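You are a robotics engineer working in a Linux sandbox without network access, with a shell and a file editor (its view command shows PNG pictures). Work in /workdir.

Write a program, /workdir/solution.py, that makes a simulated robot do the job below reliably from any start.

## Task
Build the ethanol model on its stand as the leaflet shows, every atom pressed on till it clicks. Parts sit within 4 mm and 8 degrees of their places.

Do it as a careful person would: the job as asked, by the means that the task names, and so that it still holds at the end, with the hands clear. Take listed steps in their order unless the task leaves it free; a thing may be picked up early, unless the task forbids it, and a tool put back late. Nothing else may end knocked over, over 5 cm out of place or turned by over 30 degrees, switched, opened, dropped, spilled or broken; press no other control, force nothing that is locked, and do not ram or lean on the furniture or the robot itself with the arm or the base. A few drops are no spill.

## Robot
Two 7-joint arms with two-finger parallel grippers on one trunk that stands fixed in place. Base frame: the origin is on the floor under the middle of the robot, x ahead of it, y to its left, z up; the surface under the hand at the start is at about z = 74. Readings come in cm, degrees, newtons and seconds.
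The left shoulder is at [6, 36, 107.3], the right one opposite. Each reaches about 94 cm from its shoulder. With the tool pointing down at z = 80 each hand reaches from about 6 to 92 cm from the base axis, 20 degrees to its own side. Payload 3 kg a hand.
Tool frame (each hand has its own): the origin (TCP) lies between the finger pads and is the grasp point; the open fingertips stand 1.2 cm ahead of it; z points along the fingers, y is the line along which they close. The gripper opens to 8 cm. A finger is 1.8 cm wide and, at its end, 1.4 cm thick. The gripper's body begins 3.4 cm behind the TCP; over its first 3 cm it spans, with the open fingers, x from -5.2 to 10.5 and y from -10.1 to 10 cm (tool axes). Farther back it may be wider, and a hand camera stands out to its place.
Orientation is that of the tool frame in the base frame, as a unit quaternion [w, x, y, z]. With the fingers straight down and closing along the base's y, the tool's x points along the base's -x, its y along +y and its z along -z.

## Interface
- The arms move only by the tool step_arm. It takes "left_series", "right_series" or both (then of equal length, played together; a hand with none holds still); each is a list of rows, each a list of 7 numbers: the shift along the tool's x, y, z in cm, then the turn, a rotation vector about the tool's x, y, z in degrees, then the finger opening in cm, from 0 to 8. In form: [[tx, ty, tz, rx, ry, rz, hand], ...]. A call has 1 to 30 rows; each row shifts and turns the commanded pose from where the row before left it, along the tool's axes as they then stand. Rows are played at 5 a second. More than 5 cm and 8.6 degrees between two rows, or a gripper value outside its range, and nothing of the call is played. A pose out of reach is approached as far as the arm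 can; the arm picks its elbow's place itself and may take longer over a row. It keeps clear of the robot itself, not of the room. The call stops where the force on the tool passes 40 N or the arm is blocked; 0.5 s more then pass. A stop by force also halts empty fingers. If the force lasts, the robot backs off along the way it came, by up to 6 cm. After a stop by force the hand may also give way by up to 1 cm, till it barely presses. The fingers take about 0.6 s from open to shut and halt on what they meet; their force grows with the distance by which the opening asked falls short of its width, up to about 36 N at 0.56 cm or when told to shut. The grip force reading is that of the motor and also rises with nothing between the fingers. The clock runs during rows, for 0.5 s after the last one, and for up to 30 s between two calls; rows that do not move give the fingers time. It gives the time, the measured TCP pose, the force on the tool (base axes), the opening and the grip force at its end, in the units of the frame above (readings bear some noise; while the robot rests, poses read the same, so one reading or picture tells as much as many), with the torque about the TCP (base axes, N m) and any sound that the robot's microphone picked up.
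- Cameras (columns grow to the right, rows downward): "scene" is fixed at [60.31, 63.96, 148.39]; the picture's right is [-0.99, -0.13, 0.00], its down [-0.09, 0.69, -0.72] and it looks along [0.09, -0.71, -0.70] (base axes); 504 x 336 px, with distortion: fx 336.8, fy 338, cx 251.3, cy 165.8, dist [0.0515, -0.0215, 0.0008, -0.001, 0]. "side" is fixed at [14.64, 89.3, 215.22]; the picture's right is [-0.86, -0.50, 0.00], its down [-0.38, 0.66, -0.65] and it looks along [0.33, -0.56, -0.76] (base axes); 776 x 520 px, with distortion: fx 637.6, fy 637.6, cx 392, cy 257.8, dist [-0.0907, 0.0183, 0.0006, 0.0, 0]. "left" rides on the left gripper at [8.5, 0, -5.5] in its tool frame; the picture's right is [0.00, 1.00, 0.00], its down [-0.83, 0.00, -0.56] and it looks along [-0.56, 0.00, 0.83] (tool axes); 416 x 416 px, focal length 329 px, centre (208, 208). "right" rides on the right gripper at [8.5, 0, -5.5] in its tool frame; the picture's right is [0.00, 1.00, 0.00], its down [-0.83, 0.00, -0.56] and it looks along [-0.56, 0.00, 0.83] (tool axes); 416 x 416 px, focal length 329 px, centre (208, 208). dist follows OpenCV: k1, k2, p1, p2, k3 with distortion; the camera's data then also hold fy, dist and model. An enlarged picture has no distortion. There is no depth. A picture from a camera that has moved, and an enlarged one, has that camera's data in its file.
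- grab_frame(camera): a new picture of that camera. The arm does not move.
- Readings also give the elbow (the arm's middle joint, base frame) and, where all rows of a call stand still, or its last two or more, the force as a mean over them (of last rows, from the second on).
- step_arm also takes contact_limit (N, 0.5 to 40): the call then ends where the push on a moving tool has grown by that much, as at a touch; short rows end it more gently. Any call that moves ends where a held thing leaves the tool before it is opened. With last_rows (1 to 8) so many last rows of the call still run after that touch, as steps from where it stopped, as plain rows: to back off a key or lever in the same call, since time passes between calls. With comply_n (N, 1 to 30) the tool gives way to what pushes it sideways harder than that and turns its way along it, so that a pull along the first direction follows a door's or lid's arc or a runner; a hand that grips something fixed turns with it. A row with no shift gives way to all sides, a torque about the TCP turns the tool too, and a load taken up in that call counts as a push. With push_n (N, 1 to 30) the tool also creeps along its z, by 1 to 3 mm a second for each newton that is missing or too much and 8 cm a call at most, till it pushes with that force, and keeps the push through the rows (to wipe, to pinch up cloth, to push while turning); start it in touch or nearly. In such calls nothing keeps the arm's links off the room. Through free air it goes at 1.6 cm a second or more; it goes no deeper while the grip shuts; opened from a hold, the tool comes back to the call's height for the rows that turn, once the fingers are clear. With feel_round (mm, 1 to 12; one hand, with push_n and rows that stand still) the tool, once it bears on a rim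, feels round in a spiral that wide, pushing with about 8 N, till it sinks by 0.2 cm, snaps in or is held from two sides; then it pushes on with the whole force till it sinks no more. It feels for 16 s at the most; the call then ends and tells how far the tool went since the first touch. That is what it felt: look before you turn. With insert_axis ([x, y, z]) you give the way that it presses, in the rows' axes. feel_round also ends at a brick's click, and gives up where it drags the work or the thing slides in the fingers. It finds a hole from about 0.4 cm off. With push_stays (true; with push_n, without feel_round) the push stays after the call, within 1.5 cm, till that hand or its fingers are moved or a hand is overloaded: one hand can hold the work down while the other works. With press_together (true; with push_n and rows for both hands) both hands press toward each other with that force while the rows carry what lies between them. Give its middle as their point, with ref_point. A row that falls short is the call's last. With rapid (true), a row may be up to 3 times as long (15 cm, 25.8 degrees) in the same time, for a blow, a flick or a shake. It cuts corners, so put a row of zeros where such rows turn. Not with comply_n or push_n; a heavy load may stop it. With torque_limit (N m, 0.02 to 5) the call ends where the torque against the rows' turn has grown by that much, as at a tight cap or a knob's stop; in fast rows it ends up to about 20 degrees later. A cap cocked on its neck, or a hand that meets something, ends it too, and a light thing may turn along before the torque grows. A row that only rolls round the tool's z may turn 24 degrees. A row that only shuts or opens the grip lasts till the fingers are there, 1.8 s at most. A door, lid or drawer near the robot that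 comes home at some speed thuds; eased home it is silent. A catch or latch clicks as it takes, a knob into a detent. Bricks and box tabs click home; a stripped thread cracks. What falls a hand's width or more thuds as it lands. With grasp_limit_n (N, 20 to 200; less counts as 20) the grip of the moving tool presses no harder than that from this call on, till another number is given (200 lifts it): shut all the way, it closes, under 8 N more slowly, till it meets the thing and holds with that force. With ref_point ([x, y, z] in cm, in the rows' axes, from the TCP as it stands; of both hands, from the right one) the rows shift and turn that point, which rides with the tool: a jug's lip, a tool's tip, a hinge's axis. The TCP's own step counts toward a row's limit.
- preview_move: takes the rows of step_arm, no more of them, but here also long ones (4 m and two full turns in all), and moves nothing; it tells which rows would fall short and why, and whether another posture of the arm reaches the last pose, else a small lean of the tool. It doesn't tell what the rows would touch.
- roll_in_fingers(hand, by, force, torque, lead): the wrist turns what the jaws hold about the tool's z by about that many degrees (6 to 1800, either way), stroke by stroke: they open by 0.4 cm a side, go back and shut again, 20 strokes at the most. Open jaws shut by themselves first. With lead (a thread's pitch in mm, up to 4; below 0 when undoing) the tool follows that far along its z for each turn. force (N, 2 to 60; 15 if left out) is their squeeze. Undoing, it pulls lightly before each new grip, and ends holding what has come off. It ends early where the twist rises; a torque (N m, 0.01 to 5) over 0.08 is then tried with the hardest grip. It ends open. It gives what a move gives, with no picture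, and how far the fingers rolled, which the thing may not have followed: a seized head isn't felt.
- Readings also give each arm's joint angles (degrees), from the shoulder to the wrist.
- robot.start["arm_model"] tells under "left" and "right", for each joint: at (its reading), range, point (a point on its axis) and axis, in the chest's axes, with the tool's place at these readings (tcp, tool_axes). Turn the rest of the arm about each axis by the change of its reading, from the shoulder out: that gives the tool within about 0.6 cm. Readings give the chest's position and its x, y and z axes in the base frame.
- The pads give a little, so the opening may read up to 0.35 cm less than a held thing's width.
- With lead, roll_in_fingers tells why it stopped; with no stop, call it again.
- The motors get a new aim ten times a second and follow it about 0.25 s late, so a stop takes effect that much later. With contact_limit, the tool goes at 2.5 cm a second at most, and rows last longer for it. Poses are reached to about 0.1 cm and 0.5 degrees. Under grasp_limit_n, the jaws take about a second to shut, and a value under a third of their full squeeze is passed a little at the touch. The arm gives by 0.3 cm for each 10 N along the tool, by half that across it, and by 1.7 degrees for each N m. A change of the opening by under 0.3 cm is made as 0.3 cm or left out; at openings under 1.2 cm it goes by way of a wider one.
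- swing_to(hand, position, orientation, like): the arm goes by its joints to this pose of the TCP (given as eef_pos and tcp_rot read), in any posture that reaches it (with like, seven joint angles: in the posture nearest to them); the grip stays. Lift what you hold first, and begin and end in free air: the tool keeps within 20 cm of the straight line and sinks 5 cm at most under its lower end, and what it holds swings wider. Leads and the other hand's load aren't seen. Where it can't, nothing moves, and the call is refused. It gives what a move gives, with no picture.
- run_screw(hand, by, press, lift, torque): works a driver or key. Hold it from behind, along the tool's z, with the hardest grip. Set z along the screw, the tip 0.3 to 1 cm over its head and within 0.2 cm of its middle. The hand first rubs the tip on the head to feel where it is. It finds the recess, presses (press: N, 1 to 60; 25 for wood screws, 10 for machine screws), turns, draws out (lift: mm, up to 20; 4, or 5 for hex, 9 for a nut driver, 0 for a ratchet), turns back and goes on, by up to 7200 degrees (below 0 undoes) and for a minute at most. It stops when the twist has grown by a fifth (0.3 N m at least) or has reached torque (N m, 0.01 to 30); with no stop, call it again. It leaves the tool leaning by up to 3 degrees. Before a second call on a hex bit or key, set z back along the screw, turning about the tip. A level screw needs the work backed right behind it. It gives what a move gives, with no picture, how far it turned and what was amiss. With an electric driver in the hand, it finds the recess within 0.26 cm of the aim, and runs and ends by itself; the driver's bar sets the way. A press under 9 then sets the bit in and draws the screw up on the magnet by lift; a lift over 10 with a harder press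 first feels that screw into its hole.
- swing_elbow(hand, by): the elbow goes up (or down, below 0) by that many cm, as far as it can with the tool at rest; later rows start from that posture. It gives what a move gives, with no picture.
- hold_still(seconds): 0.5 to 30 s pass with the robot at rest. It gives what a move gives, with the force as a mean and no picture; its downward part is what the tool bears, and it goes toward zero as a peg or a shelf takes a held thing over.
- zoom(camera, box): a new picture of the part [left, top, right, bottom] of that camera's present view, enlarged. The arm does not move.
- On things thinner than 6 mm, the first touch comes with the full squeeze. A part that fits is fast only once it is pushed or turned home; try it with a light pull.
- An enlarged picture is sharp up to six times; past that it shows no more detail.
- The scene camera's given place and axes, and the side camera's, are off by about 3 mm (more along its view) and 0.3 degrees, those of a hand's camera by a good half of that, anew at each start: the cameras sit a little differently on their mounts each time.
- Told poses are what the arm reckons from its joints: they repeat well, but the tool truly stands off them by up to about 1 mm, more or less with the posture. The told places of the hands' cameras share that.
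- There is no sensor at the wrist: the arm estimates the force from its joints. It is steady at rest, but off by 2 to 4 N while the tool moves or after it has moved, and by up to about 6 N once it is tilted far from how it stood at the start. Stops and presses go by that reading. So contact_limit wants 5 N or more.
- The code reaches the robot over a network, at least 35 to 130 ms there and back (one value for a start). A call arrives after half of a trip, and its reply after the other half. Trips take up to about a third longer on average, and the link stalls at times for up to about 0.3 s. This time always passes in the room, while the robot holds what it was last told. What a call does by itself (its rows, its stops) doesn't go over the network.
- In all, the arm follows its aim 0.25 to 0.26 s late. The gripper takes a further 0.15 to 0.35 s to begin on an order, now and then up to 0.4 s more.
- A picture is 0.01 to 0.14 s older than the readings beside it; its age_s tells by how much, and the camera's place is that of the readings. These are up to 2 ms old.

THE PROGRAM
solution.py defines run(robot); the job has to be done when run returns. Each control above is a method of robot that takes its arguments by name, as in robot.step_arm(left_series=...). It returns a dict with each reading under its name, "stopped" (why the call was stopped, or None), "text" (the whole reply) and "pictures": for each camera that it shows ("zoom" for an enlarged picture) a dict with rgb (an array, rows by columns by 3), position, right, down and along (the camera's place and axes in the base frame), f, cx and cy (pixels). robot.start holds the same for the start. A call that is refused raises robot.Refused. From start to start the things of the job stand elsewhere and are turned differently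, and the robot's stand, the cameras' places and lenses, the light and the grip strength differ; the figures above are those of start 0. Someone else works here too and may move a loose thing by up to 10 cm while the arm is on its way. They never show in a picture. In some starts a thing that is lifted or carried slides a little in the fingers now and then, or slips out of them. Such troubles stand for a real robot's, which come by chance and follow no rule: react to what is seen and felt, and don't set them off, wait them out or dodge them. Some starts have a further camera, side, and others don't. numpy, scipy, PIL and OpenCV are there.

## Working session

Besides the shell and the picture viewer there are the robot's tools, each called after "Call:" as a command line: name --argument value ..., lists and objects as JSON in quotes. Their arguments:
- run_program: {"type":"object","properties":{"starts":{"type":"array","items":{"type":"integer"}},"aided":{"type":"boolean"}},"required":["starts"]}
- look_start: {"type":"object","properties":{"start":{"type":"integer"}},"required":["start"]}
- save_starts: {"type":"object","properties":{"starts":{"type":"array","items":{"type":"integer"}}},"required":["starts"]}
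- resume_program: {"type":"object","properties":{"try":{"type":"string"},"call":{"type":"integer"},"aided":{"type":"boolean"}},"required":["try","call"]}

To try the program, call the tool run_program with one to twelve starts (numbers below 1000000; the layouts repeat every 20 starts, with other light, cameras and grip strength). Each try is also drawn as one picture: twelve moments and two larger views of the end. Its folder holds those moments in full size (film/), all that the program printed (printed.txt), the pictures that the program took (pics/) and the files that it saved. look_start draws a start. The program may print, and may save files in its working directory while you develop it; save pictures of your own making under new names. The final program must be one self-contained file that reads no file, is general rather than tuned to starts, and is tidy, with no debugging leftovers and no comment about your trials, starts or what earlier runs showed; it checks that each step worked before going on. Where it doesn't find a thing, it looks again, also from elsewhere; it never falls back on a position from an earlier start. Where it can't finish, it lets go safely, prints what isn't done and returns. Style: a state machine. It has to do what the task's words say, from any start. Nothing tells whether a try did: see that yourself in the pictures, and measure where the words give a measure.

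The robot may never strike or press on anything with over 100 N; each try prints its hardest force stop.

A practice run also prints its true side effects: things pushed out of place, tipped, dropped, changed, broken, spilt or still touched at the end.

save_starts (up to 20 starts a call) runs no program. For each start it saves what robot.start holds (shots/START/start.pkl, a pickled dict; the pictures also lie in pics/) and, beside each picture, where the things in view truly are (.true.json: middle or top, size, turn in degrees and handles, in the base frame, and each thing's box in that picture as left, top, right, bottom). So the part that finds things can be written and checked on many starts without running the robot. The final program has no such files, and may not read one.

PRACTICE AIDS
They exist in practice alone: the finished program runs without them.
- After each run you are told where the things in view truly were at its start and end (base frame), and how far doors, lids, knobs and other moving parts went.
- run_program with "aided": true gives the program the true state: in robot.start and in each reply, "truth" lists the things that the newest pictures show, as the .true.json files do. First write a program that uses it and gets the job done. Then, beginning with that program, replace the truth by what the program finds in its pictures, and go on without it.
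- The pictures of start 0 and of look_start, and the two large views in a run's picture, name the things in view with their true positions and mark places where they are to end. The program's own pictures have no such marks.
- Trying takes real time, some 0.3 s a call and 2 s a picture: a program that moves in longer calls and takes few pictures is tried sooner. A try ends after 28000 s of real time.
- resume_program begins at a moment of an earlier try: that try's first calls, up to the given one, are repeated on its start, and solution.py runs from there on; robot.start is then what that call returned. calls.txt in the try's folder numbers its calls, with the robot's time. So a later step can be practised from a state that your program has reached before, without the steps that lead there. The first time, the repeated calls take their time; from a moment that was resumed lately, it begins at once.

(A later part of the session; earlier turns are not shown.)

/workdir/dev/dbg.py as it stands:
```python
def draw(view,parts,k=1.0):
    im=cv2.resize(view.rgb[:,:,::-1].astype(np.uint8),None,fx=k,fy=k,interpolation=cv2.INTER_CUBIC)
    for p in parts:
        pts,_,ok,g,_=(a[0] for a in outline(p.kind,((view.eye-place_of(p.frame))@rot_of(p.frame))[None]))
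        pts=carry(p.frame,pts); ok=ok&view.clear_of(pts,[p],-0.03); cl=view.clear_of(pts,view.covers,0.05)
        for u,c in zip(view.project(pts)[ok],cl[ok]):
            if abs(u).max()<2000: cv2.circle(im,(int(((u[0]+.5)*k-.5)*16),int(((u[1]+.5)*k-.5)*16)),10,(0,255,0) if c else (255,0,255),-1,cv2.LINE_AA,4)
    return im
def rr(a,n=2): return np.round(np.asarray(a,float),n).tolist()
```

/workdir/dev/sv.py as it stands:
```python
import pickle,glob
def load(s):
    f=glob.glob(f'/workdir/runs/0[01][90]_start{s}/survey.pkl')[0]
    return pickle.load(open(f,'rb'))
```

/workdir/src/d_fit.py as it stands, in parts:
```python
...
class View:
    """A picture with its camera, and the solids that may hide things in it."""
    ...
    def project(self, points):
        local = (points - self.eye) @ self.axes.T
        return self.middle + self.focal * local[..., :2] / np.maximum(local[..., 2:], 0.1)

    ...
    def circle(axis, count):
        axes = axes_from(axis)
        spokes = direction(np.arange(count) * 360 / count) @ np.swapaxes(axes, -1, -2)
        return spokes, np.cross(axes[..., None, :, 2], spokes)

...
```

View /workdir/dev/t.png

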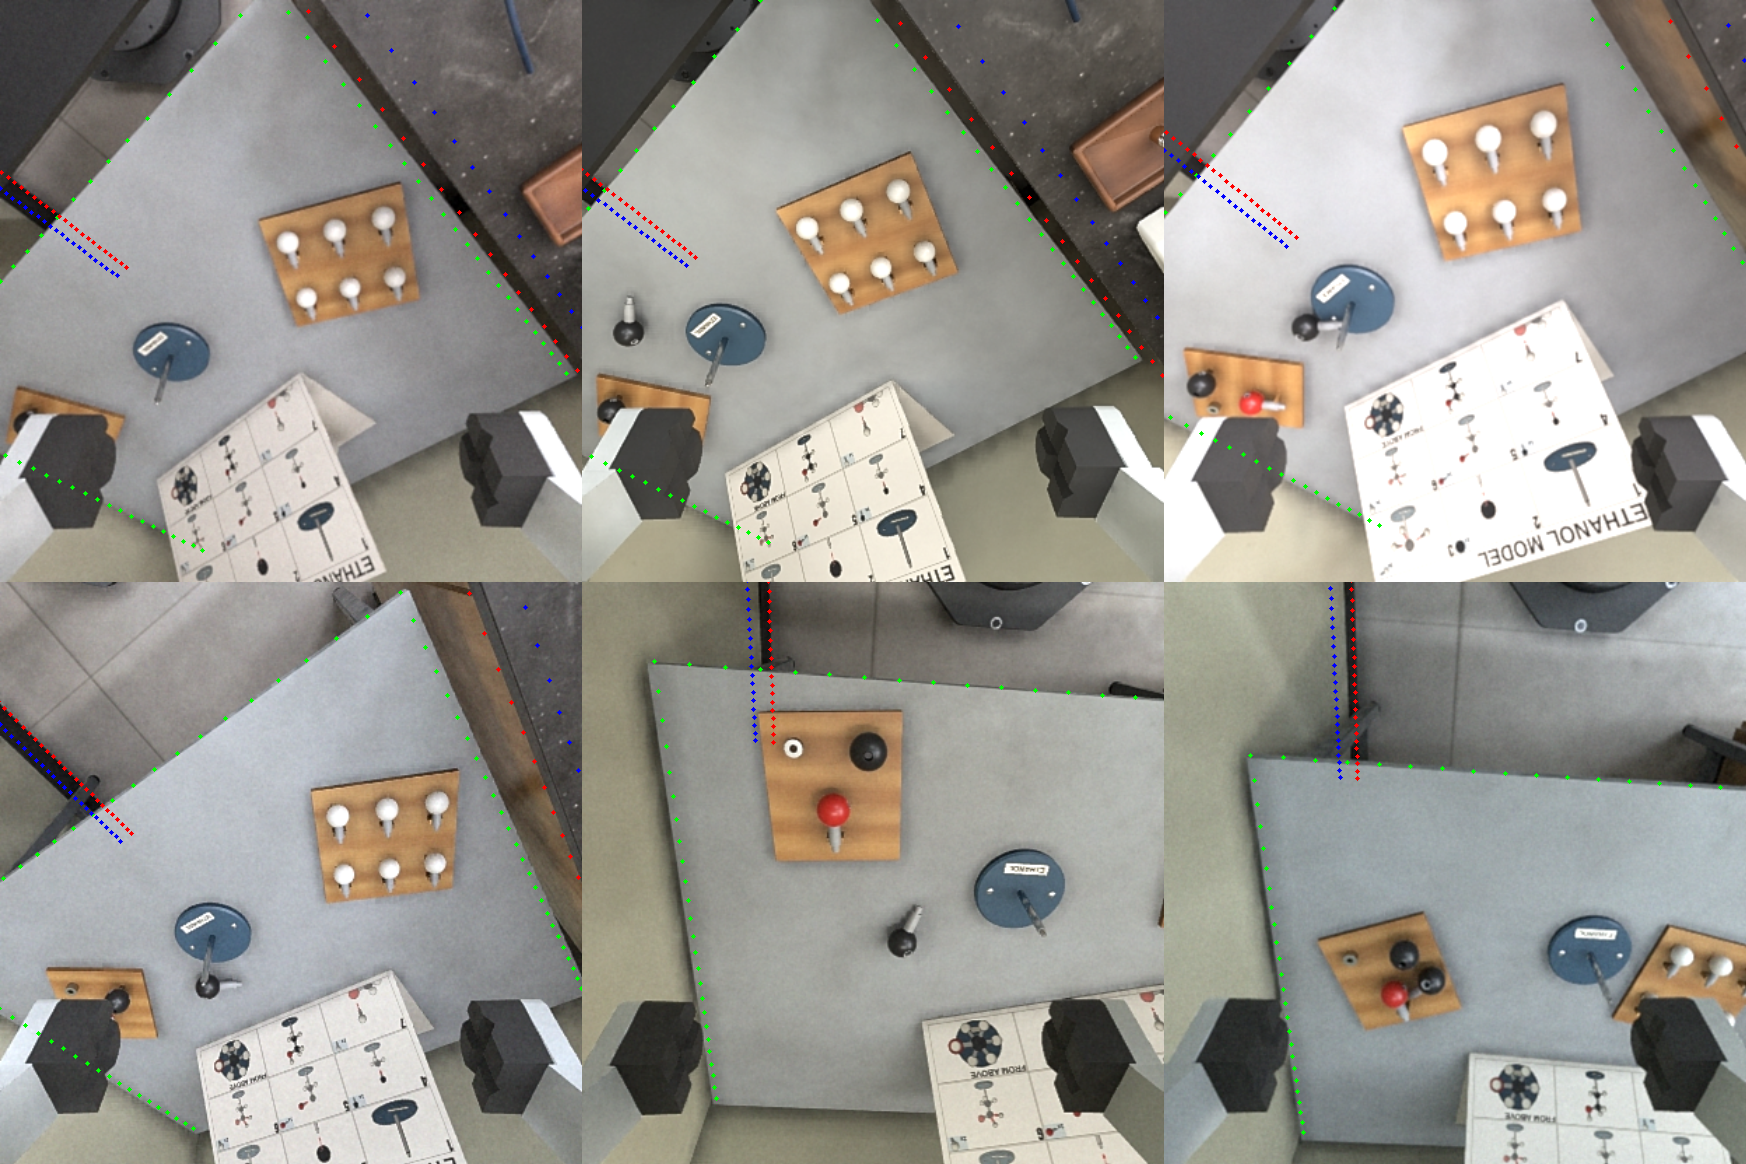

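```bash
cd /workdir; cat > dev/t2.py <<'EOF'
import sys,pickle,time; sys.path.insert(0,'dev')
for f in ('src/a_base.py','src/c_parts.py','src/d_fit.py','dev/dbg.py'): exec(open(f).read())
from sv import load
def SS(S): return np.array([round((S[0]-4)/5)*5+4,round((S[1]-2)/5)*5+2,0.])
o=[]
for s in range(20):
    pics,S,truth=load(s); S=SS(S); h=max((t for t in truth if t['name']=='hydrogen atom'),key=lambda t:t['centre'][1]); az=h['yaw']+90
    o.append((s,round(h['centre'][1]-1.3*np.sin(np.radians(az))-S[1],1),az))
print(o)
ims=[]
def line(v,im,a,b,c,k,o):
    for p in (v.project(np.linspace(a,b,20))+.5-o)*k: cv2.circle(im,(int(p[0]),int(p[1])),2,c,-1)
for s,kk in ((0,0),(17,0),(19,2)):
    pics,S,truth=load(s); v=View(pics[kk][0]); S=SS(S)
    k=3.; o=np.array([216,0]); im=cv2.resize(np.clip(pics[kk][0]['rgb'][:260,216:,::-1]*1.6,0,255).astype(np.uint8),None,fx=k,fy=k,interpolation=cv2.INTER_CUBIC)
    line(v,im,S+[-35,47.5,90],S+[0,47.5,90],(0,0,255),k,o); line(v,im,S+[-35,47.5,87],S+[0,47.5,87],(0,255,255),k,o)
    line(v,im,S+[-25,49.5,0],S+[-25,49.5,87],(255,0,0),k,o); line(v,im,S+[-25,47.5,0],S+[-25,47.5,87],(0,255,0),k,o)
    ims.append(im)
cv2.imwrite('dev/t.png',np.hstack(ims))
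EOF
python3 dev/t2.py
```

```text
[(0, np.float64(38.6), -25.0), (1, np.float64(39.2), -26.0), (2, np.float64(35.5), 10.0), (3, np.float64(35.4), -27.0), (4, np.float64(30.1), 8.0), (5, np.float64(24.1), 34.0), (6, np.float64(36.9), 12.0), (7, np.float64(28.2), 28.0), (8, np.float64(36.9), 33.0), (9, np.float64(36.4), 22.0), (10, np.float64(29.2), -38.0), (11, np.float64(34.4), 1.0), (12, np.float64(38.3), -6.0), (13, np.float64(35.6), -18.0), (14, np.float64(37.7), -34.0), (15, np.float64(33.0), 28.0), (16, np.float64(32.2), 37.0), (17, np.float64(24.7), -12.0), (18, np.float64(32.8), 21.0), (19, np.float64(34.7), 8.0)]
```

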